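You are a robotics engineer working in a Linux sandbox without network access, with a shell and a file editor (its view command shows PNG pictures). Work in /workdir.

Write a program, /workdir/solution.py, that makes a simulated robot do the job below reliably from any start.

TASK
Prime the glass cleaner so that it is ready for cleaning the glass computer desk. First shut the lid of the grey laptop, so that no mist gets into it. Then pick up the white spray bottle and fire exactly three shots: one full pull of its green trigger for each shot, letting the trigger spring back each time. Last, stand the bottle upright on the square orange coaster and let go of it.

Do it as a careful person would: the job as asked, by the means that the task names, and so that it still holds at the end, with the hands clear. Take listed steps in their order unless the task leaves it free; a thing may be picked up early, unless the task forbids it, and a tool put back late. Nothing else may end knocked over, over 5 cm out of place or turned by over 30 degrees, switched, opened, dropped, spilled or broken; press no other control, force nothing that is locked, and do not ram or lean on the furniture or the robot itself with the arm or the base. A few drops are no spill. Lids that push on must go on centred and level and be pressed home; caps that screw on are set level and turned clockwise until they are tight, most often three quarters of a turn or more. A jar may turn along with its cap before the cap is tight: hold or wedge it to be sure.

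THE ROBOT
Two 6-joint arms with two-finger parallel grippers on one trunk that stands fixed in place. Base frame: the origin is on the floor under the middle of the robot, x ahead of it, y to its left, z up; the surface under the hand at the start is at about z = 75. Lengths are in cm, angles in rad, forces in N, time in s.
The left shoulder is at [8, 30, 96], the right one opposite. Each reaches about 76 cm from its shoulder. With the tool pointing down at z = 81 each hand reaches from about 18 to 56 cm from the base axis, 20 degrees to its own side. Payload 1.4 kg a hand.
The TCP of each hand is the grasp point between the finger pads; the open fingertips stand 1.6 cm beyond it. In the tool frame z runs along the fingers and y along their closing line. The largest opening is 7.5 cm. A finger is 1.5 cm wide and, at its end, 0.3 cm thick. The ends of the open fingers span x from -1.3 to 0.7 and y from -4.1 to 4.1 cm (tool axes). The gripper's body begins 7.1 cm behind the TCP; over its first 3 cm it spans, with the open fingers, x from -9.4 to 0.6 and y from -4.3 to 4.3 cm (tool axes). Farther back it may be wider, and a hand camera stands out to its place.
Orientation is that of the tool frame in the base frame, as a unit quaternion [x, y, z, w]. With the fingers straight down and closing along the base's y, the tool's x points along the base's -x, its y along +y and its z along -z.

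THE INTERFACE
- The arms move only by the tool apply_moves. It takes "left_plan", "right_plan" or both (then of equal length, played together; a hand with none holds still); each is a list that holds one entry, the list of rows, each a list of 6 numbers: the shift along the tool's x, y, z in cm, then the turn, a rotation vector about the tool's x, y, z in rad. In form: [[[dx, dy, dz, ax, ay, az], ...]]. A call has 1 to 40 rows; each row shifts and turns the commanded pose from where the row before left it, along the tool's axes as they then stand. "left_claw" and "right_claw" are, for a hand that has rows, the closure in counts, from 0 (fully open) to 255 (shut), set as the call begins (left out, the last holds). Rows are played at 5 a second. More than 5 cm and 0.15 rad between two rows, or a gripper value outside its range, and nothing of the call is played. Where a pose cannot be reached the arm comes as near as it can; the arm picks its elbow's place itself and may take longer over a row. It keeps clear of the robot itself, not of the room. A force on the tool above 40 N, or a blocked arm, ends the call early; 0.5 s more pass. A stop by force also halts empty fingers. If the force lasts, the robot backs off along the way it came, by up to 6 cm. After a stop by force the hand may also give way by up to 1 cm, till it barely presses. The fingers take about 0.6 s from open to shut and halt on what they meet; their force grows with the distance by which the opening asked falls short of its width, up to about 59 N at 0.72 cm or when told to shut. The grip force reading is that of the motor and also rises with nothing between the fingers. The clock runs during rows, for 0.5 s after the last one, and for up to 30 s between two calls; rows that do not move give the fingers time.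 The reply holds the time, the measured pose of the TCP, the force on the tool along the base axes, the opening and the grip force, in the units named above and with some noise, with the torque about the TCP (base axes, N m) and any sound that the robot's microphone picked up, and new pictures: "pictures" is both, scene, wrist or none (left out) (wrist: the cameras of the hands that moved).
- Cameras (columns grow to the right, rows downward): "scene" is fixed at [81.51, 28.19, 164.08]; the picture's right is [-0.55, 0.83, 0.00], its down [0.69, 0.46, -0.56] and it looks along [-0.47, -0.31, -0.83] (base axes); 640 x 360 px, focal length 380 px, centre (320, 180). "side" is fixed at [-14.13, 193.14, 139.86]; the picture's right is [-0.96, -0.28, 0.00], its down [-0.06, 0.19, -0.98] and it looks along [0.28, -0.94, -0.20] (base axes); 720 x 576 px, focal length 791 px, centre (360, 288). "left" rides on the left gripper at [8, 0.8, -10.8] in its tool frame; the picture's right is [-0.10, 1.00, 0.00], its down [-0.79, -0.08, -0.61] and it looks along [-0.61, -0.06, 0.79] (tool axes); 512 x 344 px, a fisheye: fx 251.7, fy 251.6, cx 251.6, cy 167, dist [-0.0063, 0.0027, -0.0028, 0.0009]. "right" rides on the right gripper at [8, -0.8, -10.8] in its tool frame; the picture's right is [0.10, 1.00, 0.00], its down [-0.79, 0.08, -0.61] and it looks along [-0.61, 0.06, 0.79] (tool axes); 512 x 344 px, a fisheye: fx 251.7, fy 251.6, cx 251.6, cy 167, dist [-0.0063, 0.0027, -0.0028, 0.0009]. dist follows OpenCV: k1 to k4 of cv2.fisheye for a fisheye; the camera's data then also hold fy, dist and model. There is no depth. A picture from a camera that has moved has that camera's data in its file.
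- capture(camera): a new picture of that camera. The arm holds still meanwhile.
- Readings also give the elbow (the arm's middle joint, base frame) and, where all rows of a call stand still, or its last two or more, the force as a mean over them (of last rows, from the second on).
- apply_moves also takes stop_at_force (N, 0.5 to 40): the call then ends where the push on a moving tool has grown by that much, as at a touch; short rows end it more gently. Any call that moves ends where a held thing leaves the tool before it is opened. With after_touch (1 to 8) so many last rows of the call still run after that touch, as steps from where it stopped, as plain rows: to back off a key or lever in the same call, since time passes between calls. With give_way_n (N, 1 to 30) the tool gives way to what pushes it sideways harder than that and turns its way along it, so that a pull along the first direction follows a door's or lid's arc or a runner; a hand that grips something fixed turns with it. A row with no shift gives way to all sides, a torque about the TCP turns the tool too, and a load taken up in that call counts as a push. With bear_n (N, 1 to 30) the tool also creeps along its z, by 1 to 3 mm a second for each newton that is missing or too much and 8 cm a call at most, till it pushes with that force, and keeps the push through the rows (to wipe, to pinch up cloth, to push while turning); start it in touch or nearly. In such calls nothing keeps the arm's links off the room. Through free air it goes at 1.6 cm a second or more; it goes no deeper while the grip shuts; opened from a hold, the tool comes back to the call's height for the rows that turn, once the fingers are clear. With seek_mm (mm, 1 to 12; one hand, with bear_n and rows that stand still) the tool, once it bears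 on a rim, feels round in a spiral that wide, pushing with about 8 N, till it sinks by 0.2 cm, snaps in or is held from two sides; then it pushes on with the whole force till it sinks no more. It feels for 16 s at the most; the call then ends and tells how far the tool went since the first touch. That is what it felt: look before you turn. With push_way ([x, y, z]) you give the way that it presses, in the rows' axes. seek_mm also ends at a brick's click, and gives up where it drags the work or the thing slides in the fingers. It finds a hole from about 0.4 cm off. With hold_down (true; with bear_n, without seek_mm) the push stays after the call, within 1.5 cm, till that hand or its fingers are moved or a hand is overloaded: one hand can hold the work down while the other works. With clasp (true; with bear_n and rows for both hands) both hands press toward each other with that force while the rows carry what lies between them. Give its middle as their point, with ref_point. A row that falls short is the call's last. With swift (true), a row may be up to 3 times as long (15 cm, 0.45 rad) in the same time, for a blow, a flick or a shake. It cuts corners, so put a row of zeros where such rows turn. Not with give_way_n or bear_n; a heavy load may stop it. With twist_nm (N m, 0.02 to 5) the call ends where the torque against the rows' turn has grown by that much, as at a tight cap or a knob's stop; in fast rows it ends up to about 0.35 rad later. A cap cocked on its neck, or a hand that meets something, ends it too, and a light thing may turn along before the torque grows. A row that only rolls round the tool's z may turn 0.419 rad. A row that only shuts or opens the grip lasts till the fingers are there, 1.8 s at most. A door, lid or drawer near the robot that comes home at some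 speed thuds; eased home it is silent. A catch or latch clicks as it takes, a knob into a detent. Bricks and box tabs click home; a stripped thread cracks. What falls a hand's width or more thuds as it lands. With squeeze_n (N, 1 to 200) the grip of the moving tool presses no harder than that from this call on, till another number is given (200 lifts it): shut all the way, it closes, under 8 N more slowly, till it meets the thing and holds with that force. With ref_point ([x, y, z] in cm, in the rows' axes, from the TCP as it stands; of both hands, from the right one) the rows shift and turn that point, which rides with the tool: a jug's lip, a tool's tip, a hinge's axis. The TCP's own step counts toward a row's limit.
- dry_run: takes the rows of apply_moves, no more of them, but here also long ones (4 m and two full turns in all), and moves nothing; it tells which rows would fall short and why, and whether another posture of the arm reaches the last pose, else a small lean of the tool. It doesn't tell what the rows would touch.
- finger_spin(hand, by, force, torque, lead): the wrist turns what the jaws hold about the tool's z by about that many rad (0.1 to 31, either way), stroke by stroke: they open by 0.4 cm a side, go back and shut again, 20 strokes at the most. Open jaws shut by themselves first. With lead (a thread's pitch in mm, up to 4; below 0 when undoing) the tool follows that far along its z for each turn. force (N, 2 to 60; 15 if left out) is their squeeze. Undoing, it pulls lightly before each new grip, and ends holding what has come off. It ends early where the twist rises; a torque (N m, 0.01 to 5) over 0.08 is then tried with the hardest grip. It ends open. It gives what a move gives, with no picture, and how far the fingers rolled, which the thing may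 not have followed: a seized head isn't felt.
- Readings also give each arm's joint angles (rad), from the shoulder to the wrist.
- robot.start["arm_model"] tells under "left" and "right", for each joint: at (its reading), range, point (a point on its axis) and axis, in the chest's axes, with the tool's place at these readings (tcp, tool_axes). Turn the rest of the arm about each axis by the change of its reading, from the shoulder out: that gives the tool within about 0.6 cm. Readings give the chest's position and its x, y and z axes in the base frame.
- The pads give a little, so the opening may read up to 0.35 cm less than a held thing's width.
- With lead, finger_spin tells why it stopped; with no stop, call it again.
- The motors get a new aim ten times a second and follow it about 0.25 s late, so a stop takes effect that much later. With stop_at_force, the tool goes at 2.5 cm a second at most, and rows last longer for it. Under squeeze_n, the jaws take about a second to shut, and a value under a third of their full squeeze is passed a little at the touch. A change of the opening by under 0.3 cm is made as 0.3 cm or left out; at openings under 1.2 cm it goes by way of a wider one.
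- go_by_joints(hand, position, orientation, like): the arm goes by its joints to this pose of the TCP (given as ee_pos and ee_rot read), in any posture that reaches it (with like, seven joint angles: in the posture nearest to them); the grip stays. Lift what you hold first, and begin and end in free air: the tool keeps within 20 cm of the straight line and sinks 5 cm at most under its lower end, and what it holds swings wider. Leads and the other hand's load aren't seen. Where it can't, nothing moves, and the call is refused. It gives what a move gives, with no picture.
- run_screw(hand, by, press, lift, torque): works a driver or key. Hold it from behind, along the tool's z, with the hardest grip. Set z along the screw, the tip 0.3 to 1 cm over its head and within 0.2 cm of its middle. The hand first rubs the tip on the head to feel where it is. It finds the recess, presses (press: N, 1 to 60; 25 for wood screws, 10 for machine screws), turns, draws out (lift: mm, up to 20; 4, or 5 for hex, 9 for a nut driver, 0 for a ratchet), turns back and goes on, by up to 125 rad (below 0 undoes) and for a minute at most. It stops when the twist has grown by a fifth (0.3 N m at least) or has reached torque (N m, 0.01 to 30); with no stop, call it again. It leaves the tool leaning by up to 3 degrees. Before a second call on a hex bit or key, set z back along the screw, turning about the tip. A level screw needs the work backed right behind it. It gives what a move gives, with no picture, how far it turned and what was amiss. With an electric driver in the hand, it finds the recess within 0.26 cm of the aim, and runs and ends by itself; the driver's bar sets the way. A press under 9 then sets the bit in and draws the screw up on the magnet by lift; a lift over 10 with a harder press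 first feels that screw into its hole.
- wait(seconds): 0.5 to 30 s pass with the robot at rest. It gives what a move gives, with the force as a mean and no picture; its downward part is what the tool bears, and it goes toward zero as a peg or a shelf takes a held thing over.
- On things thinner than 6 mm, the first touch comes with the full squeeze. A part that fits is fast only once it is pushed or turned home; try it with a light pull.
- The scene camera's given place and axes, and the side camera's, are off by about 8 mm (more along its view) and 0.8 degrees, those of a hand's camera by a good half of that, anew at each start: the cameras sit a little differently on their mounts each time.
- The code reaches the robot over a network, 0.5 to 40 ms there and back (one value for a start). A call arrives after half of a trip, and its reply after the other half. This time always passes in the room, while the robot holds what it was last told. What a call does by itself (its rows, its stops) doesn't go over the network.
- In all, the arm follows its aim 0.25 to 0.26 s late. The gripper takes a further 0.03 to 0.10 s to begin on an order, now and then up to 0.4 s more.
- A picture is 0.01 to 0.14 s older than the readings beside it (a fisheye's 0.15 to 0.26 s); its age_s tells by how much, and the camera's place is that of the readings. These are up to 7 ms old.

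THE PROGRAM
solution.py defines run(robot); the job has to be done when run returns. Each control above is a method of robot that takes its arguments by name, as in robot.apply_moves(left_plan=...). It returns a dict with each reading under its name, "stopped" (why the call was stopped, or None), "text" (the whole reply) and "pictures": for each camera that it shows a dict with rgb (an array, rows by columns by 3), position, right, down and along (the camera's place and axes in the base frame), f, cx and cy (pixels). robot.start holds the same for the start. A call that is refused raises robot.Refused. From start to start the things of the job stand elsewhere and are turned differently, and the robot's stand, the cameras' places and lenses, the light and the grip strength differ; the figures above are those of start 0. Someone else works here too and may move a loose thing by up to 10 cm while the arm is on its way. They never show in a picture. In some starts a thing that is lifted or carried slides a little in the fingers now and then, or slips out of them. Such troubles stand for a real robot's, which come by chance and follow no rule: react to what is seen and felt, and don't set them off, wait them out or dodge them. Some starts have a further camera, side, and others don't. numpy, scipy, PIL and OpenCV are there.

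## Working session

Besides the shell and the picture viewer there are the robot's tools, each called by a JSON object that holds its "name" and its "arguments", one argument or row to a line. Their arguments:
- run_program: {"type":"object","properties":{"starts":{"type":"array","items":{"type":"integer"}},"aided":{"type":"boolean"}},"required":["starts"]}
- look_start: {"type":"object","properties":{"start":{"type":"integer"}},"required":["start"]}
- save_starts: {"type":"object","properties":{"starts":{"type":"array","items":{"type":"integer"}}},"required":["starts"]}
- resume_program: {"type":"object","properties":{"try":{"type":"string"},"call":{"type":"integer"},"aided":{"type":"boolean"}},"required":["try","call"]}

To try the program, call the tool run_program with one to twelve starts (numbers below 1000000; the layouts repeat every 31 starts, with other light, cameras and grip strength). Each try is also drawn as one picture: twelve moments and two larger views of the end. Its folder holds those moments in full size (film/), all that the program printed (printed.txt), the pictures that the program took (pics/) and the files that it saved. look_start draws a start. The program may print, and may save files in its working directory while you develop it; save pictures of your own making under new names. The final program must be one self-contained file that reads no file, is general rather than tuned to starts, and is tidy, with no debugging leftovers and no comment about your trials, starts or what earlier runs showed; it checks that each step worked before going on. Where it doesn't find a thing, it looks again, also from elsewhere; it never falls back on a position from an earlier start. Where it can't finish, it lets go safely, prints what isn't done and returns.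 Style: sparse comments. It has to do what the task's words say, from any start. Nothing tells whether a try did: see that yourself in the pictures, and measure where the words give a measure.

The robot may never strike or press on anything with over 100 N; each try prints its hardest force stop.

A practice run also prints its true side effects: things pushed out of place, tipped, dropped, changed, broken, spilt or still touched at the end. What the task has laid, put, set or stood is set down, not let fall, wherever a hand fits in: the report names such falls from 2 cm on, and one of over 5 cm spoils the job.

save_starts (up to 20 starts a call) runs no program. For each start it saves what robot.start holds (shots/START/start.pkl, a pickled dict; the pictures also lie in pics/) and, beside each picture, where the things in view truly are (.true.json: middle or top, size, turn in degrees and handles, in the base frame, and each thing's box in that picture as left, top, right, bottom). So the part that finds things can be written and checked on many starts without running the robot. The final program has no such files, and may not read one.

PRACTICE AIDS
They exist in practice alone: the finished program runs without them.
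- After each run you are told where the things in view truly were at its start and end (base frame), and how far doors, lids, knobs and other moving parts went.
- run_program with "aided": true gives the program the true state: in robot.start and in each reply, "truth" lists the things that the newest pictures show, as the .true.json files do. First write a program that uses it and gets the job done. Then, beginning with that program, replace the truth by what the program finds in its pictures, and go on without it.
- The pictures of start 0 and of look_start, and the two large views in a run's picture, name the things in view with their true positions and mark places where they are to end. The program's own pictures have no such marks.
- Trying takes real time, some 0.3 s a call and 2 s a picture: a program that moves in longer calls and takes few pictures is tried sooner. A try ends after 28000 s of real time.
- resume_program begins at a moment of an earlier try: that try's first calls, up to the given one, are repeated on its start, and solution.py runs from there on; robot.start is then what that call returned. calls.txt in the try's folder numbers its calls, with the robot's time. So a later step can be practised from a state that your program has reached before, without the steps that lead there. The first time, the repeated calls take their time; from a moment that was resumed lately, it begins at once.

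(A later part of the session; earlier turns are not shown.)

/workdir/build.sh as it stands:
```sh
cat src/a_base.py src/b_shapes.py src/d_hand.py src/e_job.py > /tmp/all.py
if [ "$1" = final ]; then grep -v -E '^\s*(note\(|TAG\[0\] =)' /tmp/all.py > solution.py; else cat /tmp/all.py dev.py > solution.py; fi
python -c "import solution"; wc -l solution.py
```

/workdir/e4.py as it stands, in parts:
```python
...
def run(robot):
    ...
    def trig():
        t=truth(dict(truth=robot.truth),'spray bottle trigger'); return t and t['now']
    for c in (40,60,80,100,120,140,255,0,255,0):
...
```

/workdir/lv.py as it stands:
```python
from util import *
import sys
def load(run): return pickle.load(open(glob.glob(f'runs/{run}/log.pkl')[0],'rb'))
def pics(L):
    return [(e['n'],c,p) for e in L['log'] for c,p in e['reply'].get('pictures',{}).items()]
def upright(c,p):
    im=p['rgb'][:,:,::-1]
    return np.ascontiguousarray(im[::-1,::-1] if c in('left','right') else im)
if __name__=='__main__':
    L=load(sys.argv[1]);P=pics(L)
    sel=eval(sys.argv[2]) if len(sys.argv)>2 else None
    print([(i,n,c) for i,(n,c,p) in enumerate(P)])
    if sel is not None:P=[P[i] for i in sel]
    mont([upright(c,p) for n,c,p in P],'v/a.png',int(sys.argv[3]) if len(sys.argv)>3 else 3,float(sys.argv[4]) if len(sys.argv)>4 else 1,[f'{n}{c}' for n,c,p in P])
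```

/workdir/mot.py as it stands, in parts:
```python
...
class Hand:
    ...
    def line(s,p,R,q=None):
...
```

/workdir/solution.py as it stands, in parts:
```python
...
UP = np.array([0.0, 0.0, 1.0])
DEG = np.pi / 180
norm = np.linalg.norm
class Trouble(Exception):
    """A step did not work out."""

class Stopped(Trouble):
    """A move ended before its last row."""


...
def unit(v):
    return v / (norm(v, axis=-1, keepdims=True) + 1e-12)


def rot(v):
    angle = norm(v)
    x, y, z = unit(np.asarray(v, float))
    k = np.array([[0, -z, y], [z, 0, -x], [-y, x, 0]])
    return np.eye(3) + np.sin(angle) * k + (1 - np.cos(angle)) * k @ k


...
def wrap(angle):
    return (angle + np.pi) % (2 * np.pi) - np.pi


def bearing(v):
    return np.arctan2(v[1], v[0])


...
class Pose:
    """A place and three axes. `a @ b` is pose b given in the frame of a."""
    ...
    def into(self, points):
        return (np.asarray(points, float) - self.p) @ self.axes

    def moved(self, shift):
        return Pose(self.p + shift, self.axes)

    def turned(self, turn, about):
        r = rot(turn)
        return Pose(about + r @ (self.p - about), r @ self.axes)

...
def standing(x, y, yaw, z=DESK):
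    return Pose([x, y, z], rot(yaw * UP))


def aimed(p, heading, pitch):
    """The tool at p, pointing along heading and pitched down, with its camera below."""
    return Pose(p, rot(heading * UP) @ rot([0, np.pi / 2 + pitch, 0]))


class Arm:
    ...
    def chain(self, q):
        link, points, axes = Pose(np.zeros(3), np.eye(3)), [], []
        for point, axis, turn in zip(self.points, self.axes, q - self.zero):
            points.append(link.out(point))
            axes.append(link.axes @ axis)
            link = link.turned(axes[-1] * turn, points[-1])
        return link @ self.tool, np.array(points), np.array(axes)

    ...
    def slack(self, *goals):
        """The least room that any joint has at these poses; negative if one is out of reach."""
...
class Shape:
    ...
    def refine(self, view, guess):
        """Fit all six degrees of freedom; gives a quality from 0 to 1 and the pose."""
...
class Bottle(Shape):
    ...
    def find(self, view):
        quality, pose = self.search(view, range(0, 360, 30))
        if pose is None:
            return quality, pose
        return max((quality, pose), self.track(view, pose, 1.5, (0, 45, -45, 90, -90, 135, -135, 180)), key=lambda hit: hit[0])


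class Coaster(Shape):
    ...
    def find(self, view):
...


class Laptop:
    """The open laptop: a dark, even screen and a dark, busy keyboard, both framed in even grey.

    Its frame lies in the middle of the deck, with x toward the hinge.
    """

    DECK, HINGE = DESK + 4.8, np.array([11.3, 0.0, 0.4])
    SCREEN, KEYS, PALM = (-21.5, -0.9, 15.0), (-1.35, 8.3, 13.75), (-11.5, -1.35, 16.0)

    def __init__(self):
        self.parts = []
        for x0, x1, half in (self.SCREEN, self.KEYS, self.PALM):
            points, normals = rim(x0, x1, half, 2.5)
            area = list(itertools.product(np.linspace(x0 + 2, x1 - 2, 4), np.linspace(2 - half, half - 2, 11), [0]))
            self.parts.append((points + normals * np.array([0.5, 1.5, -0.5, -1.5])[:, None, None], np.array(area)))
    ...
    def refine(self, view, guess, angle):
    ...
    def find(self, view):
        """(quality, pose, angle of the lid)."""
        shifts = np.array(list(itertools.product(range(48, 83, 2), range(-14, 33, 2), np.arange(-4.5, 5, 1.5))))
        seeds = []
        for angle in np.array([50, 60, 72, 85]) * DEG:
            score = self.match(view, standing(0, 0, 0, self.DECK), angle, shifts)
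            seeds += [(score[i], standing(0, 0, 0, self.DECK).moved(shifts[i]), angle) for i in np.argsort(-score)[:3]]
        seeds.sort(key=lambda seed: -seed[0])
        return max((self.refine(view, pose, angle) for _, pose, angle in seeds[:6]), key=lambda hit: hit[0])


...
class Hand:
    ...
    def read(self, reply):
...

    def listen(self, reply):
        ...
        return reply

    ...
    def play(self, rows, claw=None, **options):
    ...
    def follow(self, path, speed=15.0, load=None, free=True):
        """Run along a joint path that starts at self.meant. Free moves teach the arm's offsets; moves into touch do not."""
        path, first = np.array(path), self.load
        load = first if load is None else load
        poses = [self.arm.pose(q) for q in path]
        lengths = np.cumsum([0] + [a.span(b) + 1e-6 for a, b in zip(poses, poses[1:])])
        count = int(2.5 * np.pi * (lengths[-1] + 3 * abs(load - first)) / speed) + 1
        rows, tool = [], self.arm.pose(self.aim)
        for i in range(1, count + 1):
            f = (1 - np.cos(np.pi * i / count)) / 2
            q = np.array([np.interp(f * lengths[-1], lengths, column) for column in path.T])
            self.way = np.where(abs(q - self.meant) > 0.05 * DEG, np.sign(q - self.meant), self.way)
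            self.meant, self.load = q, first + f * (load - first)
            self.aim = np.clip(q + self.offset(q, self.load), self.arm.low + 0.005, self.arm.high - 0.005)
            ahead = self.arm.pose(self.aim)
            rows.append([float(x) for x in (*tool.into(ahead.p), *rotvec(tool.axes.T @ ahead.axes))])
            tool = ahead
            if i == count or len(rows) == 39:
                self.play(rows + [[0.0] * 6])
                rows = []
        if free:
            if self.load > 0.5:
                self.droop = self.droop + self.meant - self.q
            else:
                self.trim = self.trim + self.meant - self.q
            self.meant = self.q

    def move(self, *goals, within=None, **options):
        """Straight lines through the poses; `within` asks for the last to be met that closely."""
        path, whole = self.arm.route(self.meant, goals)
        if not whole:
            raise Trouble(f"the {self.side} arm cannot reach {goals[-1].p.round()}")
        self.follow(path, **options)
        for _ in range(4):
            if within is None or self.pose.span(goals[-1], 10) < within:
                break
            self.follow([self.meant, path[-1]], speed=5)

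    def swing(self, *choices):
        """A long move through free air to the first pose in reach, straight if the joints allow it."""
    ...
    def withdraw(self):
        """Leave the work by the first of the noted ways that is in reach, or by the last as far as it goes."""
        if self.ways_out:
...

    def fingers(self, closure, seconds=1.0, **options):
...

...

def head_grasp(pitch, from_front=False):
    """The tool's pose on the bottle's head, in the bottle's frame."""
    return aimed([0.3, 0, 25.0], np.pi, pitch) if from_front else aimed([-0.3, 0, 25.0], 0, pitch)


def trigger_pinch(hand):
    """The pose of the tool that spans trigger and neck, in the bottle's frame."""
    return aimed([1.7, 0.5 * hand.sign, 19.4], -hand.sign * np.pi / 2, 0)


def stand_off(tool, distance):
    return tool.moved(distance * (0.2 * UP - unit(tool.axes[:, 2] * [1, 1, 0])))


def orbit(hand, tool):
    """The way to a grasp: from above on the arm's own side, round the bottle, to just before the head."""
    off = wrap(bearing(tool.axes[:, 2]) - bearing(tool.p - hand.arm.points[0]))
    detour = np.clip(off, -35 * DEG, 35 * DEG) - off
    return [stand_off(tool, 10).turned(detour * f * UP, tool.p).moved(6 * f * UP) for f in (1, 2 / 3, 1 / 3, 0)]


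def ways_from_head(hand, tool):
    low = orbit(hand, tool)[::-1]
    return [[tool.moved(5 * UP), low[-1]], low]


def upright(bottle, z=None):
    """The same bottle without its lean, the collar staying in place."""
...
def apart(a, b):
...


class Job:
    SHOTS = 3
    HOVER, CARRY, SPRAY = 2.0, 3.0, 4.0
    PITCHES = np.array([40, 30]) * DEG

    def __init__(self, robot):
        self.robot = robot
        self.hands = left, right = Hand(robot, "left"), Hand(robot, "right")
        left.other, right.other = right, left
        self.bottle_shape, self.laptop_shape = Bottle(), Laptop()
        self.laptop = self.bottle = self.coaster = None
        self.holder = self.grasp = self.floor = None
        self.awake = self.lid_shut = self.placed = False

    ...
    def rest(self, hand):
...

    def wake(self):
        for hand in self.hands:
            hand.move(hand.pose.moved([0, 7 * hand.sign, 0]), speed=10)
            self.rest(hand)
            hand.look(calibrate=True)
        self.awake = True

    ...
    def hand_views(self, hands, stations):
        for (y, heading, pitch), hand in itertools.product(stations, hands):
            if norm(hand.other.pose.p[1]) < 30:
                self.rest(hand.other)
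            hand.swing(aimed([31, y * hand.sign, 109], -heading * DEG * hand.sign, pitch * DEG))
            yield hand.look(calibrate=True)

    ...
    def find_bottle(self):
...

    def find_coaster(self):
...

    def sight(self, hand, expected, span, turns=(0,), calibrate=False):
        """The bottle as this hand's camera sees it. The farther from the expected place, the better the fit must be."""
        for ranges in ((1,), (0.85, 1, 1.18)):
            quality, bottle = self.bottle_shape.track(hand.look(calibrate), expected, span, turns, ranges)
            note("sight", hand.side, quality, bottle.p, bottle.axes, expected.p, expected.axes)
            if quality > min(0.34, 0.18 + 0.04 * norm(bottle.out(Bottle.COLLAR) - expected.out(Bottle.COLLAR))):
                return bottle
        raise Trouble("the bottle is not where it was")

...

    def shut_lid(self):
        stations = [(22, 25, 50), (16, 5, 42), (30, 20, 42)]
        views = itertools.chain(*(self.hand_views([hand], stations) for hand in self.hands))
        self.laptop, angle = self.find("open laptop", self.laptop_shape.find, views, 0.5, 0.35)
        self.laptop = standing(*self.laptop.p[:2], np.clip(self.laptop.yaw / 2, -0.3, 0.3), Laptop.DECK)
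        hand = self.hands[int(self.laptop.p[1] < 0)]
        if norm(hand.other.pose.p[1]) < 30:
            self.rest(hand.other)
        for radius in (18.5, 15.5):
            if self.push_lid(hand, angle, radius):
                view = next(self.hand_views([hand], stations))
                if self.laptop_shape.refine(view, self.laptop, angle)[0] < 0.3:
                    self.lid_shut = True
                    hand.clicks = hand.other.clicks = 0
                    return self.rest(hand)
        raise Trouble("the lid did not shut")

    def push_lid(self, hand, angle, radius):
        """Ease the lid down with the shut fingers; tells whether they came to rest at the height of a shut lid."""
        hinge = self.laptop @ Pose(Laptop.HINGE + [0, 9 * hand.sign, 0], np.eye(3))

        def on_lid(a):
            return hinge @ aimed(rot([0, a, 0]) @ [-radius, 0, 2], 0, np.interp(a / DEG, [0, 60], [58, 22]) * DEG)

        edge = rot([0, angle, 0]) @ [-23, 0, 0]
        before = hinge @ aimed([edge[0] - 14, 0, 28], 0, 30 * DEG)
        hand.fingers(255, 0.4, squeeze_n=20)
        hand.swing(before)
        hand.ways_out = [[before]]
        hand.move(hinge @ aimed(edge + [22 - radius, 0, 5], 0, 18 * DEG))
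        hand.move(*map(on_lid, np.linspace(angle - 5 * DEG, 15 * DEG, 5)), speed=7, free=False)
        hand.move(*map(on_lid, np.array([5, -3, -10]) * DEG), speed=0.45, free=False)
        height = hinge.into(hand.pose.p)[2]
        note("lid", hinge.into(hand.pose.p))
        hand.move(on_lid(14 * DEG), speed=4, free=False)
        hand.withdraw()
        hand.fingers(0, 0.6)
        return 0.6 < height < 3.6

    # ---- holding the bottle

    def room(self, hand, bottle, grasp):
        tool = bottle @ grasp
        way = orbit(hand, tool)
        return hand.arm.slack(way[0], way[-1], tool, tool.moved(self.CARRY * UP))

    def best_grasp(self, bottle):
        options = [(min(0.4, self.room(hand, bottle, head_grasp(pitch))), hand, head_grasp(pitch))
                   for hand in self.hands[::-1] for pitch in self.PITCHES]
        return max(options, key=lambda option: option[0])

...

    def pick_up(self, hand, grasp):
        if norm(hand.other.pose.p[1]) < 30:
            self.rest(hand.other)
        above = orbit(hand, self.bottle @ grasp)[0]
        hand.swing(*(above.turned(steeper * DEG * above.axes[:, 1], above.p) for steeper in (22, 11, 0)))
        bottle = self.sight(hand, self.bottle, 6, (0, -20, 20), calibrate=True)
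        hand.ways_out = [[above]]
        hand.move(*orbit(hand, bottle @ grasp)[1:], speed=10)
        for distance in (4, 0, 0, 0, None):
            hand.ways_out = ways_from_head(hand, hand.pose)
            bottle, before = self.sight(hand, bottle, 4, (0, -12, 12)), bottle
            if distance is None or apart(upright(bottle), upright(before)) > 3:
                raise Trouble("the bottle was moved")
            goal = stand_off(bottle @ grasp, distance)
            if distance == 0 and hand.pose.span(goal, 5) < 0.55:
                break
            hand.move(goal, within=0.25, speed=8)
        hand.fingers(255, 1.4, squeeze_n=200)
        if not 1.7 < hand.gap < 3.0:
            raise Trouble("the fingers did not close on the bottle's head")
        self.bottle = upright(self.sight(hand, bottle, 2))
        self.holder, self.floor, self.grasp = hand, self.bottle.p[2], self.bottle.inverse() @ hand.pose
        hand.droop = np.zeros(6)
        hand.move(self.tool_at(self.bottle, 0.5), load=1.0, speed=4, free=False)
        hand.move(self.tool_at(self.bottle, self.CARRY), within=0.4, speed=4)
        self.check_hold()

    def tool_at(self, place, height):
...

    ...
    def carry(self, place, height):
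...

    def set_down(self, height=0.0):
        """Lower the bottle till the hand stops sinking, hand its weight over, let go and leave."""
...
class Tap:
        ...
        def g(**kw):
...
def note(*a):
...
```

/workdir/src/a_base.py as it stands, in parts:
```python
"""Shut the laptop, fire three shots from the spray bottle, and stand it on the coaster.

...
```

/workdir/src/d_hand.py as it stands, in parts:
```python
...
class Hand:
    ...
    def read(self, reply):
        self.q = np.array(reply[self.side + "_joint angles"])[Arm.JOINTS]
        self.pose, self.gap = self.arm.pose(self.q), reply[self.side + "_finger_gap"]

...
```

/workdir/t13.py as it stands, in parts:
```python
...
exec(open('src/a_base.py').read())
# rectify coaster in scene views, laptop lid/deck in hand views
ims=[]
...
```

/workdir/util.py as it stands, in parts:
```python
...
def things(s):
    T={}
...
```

```bash
cd /workdir && cat > ed.py <<'EOF'
def sub(f,a,b):
    f='src/'+f+'.py';s=open(f).read();assert s.count(a)==1,(f,a,s.count(a));open(f,'w').write(s.replace(a,b))
def between(f,a,b,new):
    f='src/'+f+'.py';s=open(f).read();assert s.count(a)==1,(a,s.count(a));i=s.index(a);j=s.index(b,i+1);open(f,'w').write(s[:i]+new+s[j:])
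EOF
python - <<'EOF'
from ed import *
sub('b_shapes','np.arange(-4.5, 5, 1.5)','np.arange(-7.5, 8, 1.5)')
sub('b_shapes','''        """(quality, pose, angle of the lid)."""''','''        """(quality, pose, angle of the lid). The deck is level, so its seeming tilt is put down to the camera."""''')
sub('b_shapes','''        return max((self.refine(view, pose, angle) for _, pose, angle in seeds[:6]), key=lambda hit: hit[0])
''','''        quality, pose, angle = max((self.refine(view, pose, angle) for _, pose, angle in seeds[:6]), key=lambda hit: hit[0])
        pose = pose.turned(np.cross(pose.axes[:, 2], UP), view.eye.p)
        return quality, standing(*pose.p[:2], np.clip(pose.yaw / 2, -0.3, 0.3), self.DECK), angle
''')
sub('b_shapes','np.array([11.3, 0.0, 0.4])','np.array([11.3, 0.0, 0.4])')
between('e_job','    def shut_lid(self):','    # ---- holding the bottle','''    def shut_lid(self):
        stations = [(22, 25, 50), (16, 5, 42), (30, 20, 42)]
        if self.laptop is None:
            views = itertools.chain(*(self.hand_views([hand], stations) for hand in self.hands))
            self.laptop, self.lid_angle = self.find("open laptop", self.laptop_shape.find, views, 0.5, 0.35)
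        hand = self.hands[int(self.laptop.p[1] < 0)]
        self.clear(hand.other)
        for radius in (18, 16, 14):
            felt_shut = self.push_lid(hand, radius)
            quality, *still_open = self.laptop_shape.find(next(self.hand_views([hand], stations)))
            note("shut", quality)
            if quality > 0.4:
                self.laptop, self.lid_angle = still_open
            elif felt_shut:
                self.lid_shut = True
                hand.clicks = hand.other.clicks = 0
                return self.rest(hand)
        raise Trouble("the lid did not shut")

    def push_lid(self, hand, radius):
        """Hook the shut fingers over the lid and ease it down; tells whether they came to rest at a shut lid's height."""
        hinge, angle = self.laptop @ Pose(Laptop.HINGE + [0, 9 * hand.sign, 0], np.eye(3)), self.lid_angle
        edge = rot([0, angle, 0]) @ [-23, 0, 0]
        before = hinge @ aimed(edge + [-14, 0, 9], 0, 30 * DEG)
        for depth, pitch in zip(np.linspace(7.5, 3.5, 9), np.linspace(32, 12, 9) * DEG):
            over = hinge @ aimed(edge + [depth, 0, 3.5], 0, pitch)
            if hand.arm.slack(over) > 0.4:
                break

        def on_lid(a):
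            return hinge @ aimed(rot([0, a, 0]) @ [-radius, 0, 2], 0, np.interp(a, [0, angle], [58 * DEG, pitch]))

        hand.fingers(255, 0.4, squeeze_n=20)
        hand.swing(before)
        hand.ways_out = [[before]]
        hand.move(over)
        hand.move(*map(on_lid, np.linspace(angle - 15 * DEG, 14 * DEG, 4)), speed=6, free=False)
        hand.move(*map(on_lid, np.array([5, -3, -10]) * DEG), speed=0.5, free=False)
        height = hinge.into(hand.pose.p)[2]
        note("lid", hinge.into(hand.pose.p), depth)
        hand.move(on_lid(14 * DEG), speed=4, free=False)
        hand.withdraw()
        hand.fingers(0, 0.6)
        return 0.2 < height < 4.2

''')
sub('e_job','self.laptop = self.bottle = self.coaster = None','self.laptop = self.lid_angle = self.bottle = self.coaster = None')
sub('e_job','''    def wake(self):''','''    def clear(self, hand):
        if abs(hand.pose.p[1]) < 30:
            self.rest(hand)

    def wake(self):''')
sub('e_job','''            if norm(hand.other.pose.p[1]) < 30:
                self.rest(hand.other)
            hand.swing(aimed([31''','''            self.clear(hand.other)
            hand.swing(aimed([31''')
between('e_job','def stand_off(','def upright(','''def stand_off(tool, distance):
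    return tool.moved(distance * (0.35 * UP - unit(tool.axes[:, 2] * [1, 1, 0])))


def orbit(hand, tool):
    """The way to a grasp: from above on the arm's own side, round the bottle, to just before the head."""
    off = wrap(bearing(tool.axes[:, 2]) - bearing(tool.p - hand.arm.points[0]))
    detour = np.clip(off, -35 * DEG, 35 * DEG) - off
    return [stand_off(tool, 6.5 + 3.5 * f).turned(detour * f * UP, tool.p).moved(4.5 * f * UP) for f in (1, 2 / 3, 1 / 3, 0)]


def ways_from_head(hand, tool):
    low = orbit(hand, tool)[::-1]
    return [[tool.moved(5 * UP), low[-1]], low]


''')
sub('e_job','HOVER, CARRY, SPRAY = 2.0, 3.0, 4.0','HOVER, CARRY, SPRAY = 2.5, 3.5, 4.0')
sub('e_job','PITCHES = np.array([40, 30]) * DEG','PITCHES = np.array([40, 30, 22]) * DEG')
between('e_job','    def pick_up(self, hand, grasp):','        for distance in (4, 0','''    def first_sight(self, hand, tool):
        """Look from above and off the bottle's axis, where the head hides neither collar nor trigger."""
        headings = bearing(tool.p - hand.arm.points[0]) + np.arange(-36, 37, 18) * DEG
        for heading in sorted(headings, key=lambda h: abs(abs(wrap(h - bearing(tool.axes[:, 2]))) - 40 * DEG))[:3]:
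            with contextlib.suppress(Lost):
                place = tool.p + rot(heading * UP) @ [-11, 0, 8]
                hand.swing(*(aimed(place, heading, pitch * DEG) for pitch in (48, 40, 32)))
                return self.sight(hand, self.bottle, 7, (0, -20, 20), calibrate=True)
        raise Lost

    def pick_up(self, hand, grasp):
        self.clear(hand.other)
        bottle = self.first_sight(hand, self.bottle @ grasp)
        hand.ways_out = [[hand.pose]]
        hand.move(*orbit(hand, bottle @ grasp), speed=10)
''')
sub('e_job','for distance in (4, 0, 0, 0, None):','for distance in (3, 0, 0, 0, None):')
sub('e_job','raise Trouble("the bottle is not where it was")','raise Lost')
sub('a_base','''class Stopped(Trouble):''','''class Lost(Trouble):
    def __init__(self):
        super().__init__("I do not see the bottle where it was")


class Stopped(Trouble):''')
sub('e_job','''        hand.move(self.tool_at(self.bottle, 0.5), load=1.0, speed=4, free=False)
        hand.move(self.tool_at(self.bottle, self.CARRY), within=0.4, speed=4)
''','''        hand.move(self.tool_at(self.bottle, self.CARRY), load=1.0, speed=6, within=0.5)
''')
sub('d_hand','''                self.play(rows + [[0.0] * 6])
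                rows = []
''','''                self.play(rows)
                rows = []
        self.read(self.listen(self.robot.wait(seconds=0.5)))
''')
sub('d_hand','self.follow([self.meant, path[-1]], speed=5)','self.follow([self.meant, path[-1]], speed=10)')
sub('d_hand','len(rows) == 39','len(rows) == 40')
EOF
sh build.sh && cat > t27.py <<'EOF'
from lv import *
import solution as S, time
from solution import *
S.note=lambda *a:None
L=load('012_start15')
class R: start=L['start']
J=Job(R)
for x,y in ((34,-10),(36,-25),(44,-25),(52,-25),(52,-15),(52,0),(44,-8),(56,-18),(30,-15),(44,10)):
    J.laptop=standing(max(59,min(69,x+17)),12,0);J.coaster=standing(J.laptop.p[0]-22.5,8 if y<5 else -10,0)
    out=[]
    for yaw in range(-180,180,15):
        J.bottle=standing(x,y,yaw*DEG);r,h,g=J.best_grasp(J.bottle)
        f=max(J.room(h_,J.bottle,head_grasp(p,True)) for h_ in J.hands for p in J.PITCHES) if r<0.3 else 0
        out.append('%s%d'%(h.side[0],r*10) if r>=0.3 else '%s/%s'%('-' if r<0 else int(r*10),'-' if f<0 else min(9,int(f*10))))
    print((x,y),' '.join(f'{o:3}' for o in out))
EOF
time python t27.py
```

```text
1157 solution.py
(34, -10) -/5 -/6 -/6 -/6 0/6 l4  l4  l4  l4  l4  l4  r4  r4  r4  r4  r4  r4  r4  2/7 -/9 -/9 -/9 -/8 -/6
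(36, -25) -/5 -/5 -/4 -/1 -/1 l4  l4  l4  l4  l4  l4  r4  r4  r4  r4  1/- 1/- -/6 -/8 -/9 -/9 -/9 -/7 -/4
(44, -25) -/7 -/7 -/7 -/5 -/4 -/- -/- l4  l4  r4  r4  r4  r4  r4  r4  r4  r4  -/- -/- -/7 -/8 -/8 -/6 -/7
(52, -25) -/8 -/8 -/9 -/6 -/5 -/- -/- -/- -/- r4  r4  r4  r4  r4  r4  r4  r4  -/- -/- -/- -/- -/5 -/6 -/9
(52, -15) -/9 -/9 -/9 -/8 -/6 -/4 -/- l4  l4  l4  r4  r4  r4  r4  r4  r4  r4  r4  -/- -/8 -/9 -/9 -/9 -/8
(52, 0) -/7 -/9 -/9 -/9 -/9 -/6 l3  l4  l4  l4  l4  r4  r4  r4  r4  r4  r4  r4  r3  -/6 -/9 -/9 -/9 -/9
(44, -8) -/7 -/8 -/8 -/8 -/7 l3  l4  l4  l4  l4  l4  r4  r4  r4  r4  r4  r4  r4  r3  -/8 -/9 -/9 -/9 -/8
(56, -18) -/9 -/9 -/9 -/7 -/6 -/2 -/- -/- l3  l4  r4  r4  r4  r4  r4  r4  r4  2/- -/- -/- -/3 -/5 -/6 -/8
(30, -15) -/2 -/4 -/4 -/4 l3  l4  l4  l4  l4  l4  l4  l4  2/- r4  r4  r4  1/3 0/6 0/8 -/9 -/9 -/9 -/7 -/6
(44, 10) -/7 -/8 -/9 -/9 -/9 -/8 1/6 l4  l4  l4  l4  l4  r4  r4  r4  r4  r4  r4  r4  r3  -/7 -/8 -/8 -/8
real	0m21.915s
user	0m21.593s
sys	0m0.250s
```

```bash
cd /workdir && cat > moved.py <<'EOF'
from lv import *
for f in sorted(sum([glob.glob(f'runs/{r}*/log.pkl') for r in sys.argv[1:]],[])):
    L=pickle.load(open(f,'rb'));T={t['name']:t for t in things(int(f.split('start')[1][:-8])%31).values()};held=False;out=[]
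    for e in L['log']:
        r=e['reply']
        if 'clock' in r: held=any(1.5<r[h+'_finger_gap']<3 for h in('left','right')) 
        load=any(s['load']>0 for s in e['state'].values())
        for t in r.get('truth',[]):
            n=t['name']
            if n in T and 'centre' in t and n not in('laptop lid','spray bottle trigger') and not(n=='spray bottle' and held):
                d=np.subtract(t['centre'],T[n]['centre'])
                if np.linalg.norm(d)>(1.5 if n=='spray bottle' else 0.45): out.append((e['n'],e['tag'],n,d.round(1).tolist(),t.get('tilt')))
            T[n]=t
    if out: print(f[5:-8],out)
EOF
python moved.py 009 010 011 012; python - <<'EOF'
from lv import *
L=load('012_start20')
for e in L['log'][34:50]:
    r=e['reply'];T={t['name']:t for t in r.get('truth',[])};b=T.get('spray bottle',{})
    print(e['n'],e['call'],r.get('clock'),r.get('left_ee_pos'),r.get('left_finger_gap'),b.get('foot_top_z'),b.get('centre'),b.get('tilt'))
EOF
```

```text
012_start22 [(12, 'lid', 'laptop', [2.9, -0.3, 0.0], 0)]
35 apply_moves 100.6 [35.77, -15.62, 101.19] 7.5 [75.0, 102.0] [36.2, -14.8, 88.5] 0
36 apply_moves 101.5 [35.52, -15.27, 100.8] 7.5 [75.0, 102.0] [36.2, -14.8, 88.5] 0
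37 capture None None None [75.0, 102.0] [36.2, -14.8, 88.5] 0
38 apply_moves 104.2 [35.67, -15.16, 100.79] 2.39 [75.0, 102.0] [36.1, -14.8, 88.5] 0
39 capture None None None [75.0, 102.0] [36.1, -14.8, 88.5] 0
40 apply_moves 106.7 [35.74, -14.89, 101.66] 2.39 [75.6, 102.7] [36.0, -14.3, 89.2] 1
41 apply_moves 108.7 [36.14, -16.08, 108.19] 0.0 [75.0, 102.0] [36.3, -14.4, 88.5] 0
42 go_by_joints 109.4 [36.11, -16.04, 108.46] 0.0 [75.0, 102.0] [36.3, -14.4, 88.5] 0
43 go_by_joints 110.2 [36.11, -16.04, 108.47] 0.0 [75.0, 102.0] [36.3, -14.4, 88.5] 0
44 apply_moves 112.1 [36.18, -16.06, 108.47] 7.5 [75.0, 102.0] [36.3, -14.4, 88.5] 0
45 apply_moves 115.9 [36.36, -5.9, 116.98] 7.5 [75.0, 102.0] [36.3, -14.4, 88.5] 0
46 apply_moves 122.4 [29.95, 40.06, 108.65] 7.5 [75.0, 102.0] [36.3, -14.4, 88.5] 0
47 capture None None None [75.0, 102.0] [36.3, -14.4, 88.5] 0
48 capture None None None [75.0, 102.0] [36.3, -14.4, 88.5] 0
49 apply_moves 131.9 [36.91, -3.94, 108.67] 7.5 [75.0, 102.0] [36.3, -14.4, 88.5] 0
50 capture None None None [75.0, 102.0] [36.3, -14.4, 88.5] 0
```

```bash
cd /workdir && python - <<'EOF'
from ed import *
between('e_job','def head_grasp(','def trigger_pinch','''def head_grasp(pitch, heading):
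    """The tool's pose on the bottle's head, in the bottle's frame: heading 0 is from behind."""
    return aimed([-0.3 * np.cos(heading), 0, 25.0], heading, pitch)


''')
between('e_job','    def best_grasp(self, bottle):','    def first_sight(','''    def best_grasp(self, bottle, heading=0.0, skews=(0, -18, 18, -30, 30)):
        """(worth, hand, grasp). A skewed grasp is a last resort: the closing jaws turn the bottle into line."""
        options = []
        for hand, pitch, skew in itertools.product(self.hands[::-1], (40, 30, 22), skews):
            grasp = head_grasp(pitch * DEG, heading + skew * DEG)
            options.append((min(0.4, self.room(hand, bottle, grasp)) - abs(skew) / 100, hand, grasp))
        return max(options, key=lambda option: option[0])

    def plan_turn(self):
        """A place where the holder can leave the bottle so that it can be taken from behind."""
        def worth(place):
            room = min(self.room(self.holder, place, self.grasp), self.best_grasp(place, skews=(0,))[0])
            return room - (apart(place, self.coaster) < 13) - 0.002 * apart(place, self.bottle)

        return max((standing(self.lane, y, self.holder.sign * yaw * DEG)
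                    for y in range(-16, 15, 6) for yaw in range(70, 115, 6)), key=worth)

    def take_bottle(self):
        """Pick the bottle up from behind its head, having turned it round first if it points at the robot."""
        for _ in range(3):
            self.find_bottle()
            self.find_coaster()
            behind, front = self.best_grasp(self.bottle), self.best_grasp(self.bottle, np.pi)
            note("grasp", behind[0], behind[1].side, front[0], front[1].side)
            if max(behind[0], front[0]) < -0.3:
                raise Trouble("neither hand can reach the bottle's head")
            if behind[0] > min(0.15, front[0]):
                return self.pick_up(*behind[1:])
            self.pick_up(*front[1:])
            self.carry(self.plan_turn(), self.HOVER)
            self.set_down()
        raise Trouble("the bottle will not turn within reach")

''')
sub('e_job','    PITCHES = np.array([40, 30, 22]) * DEG\n','')
sub('e_job','self.bottle = upright(self.sight(hand, bottle, 2))','self.bottle = upright(self.sight(hand, bottle, 2, (0, -24, 24)))')
EOF
sh build.sh && cat > t28.py <<'EOF'
from lv import *
import solution as S, time
from solution import *
S.note=lambda *a:None
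L=load('012_start15')
class R: start=L['start']
J=Job(R)
for s in range(31):
    T=things(s);t=T['spray bottle'];J.bottle=standing(*t['centre'][:2],(t['yaw']+180)*DEG);J.coaster=standing(*T['band coaster']['centre'][:2],0);J.laptop=standing(*T['laptop']['centre'][:2],0)
    t0=time.time();b,f=J.best_grasp(J.bottle),J.best_grasp(J.bottle,np.pi);o=''
    d=lambda g:'%.2f %s p%.0f h%.0f'%(g[0],g[1].side[0],-np.arcsin(g[2].axes[2,2])/DEG,bearing(g[2].axes[:,2])/DEG)
    if not b[0]>min(.15,f[0]):
        J.holder=f[1];J.grasp=head_grasp(-np.arcsin(f[2].axes[2,2]),np.pi);p=J.plan_turn();o=f'TURN {d(f)} -> {p.p[:2]} {p.yaw/DEG:.0f} {J.room(J.holder,p,J.grasp):.2f} then {d(J.best_grasp(p))}'
    if o or b[0]<.39:print(s,J.bottle.p[:2],'%.0f'%(J.bottle.yaw/DEG),d(b),o,'%.1fs'%(time.time()-t0))
EOF
python t28.py
```

```text
1152 solution.py
0 [ 39.7 -14.6] 169 -1.00 r p40 h0 TURN 0.40 r p40 h180 -> [ 40. -16.] -106 0.40 then 0.40 l p30 h0 3.4s
1 [39. -4.] 119 0.10 r p40 h-30 TURN 0.40 l p40 h180 -> [40. -4.] 82 0.43 then 0.40 r p40 h0 3.4s
4 [ 36.7 -17.6] 175 -1.00 r p40 h0 TURN 0.40 r p40 h180 -> [ 35. -10.] -112 0.37 then 0.38 l p30 h0 3.4s
6 [ 48.1 -17.6] 119 -1.00 r p40 h0 TURN 0.40 l p30 h180 -> [45. 14.] 100 0.36 then 0.40 r p22 h0 3.7s
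7 [ 39.9 -10.6] -133 0.10 l p30 h30 TURN 0.40 r p40 h180 -> [ 35. -10.] -112 0.37 then 0.38 l p30 h0 3.3s
12 [ 52.1 -10.1] -139 -1.00 r p40 h0 TURN 0.40 r p40 h180 -> [ 45. -10.] -100 0.44 then 0.40 l p30 h0 3.8s
15 [ 51.7 -15.2] 79 0.31 r p22 h0  0.6s
16 [ 44.9 -17.1] 133 -1.00 r p40 h0 TURN 0.40 l p40 h180 -> [40. 14.] 106 0.42 then 0.40 r p30 h0 3.5s
18 [ 39.9 -12.1] 122 -0.19 r p40 h-30 TURN 0.40 l p40 h180 -> [ 40. -10.] 82 0.49 then 0.40 r p40 h0 3.4s
25 [ 47.1 -10. ] 120 -0.18 r p30 h-30 TURN 0.40 l p40 h180 -> [ 40. -10.] 82 0.49 then 0.40 r p40 h0 3.4s
28 [35.5 -2.9] 151 -1.00 r p40 h0 TURN 0.40 l p40 h180 -> [35. -4.] 82 0.55 then 0.40 r p40 h0 3.3s
29 [ 48.4 -18.7] 170 -1.00 r p40 h0 TURN 0.40 r p40 h180 -> [ 45. -16.] -100 0.23 then 0.40 l p22 h0 3.7s
```

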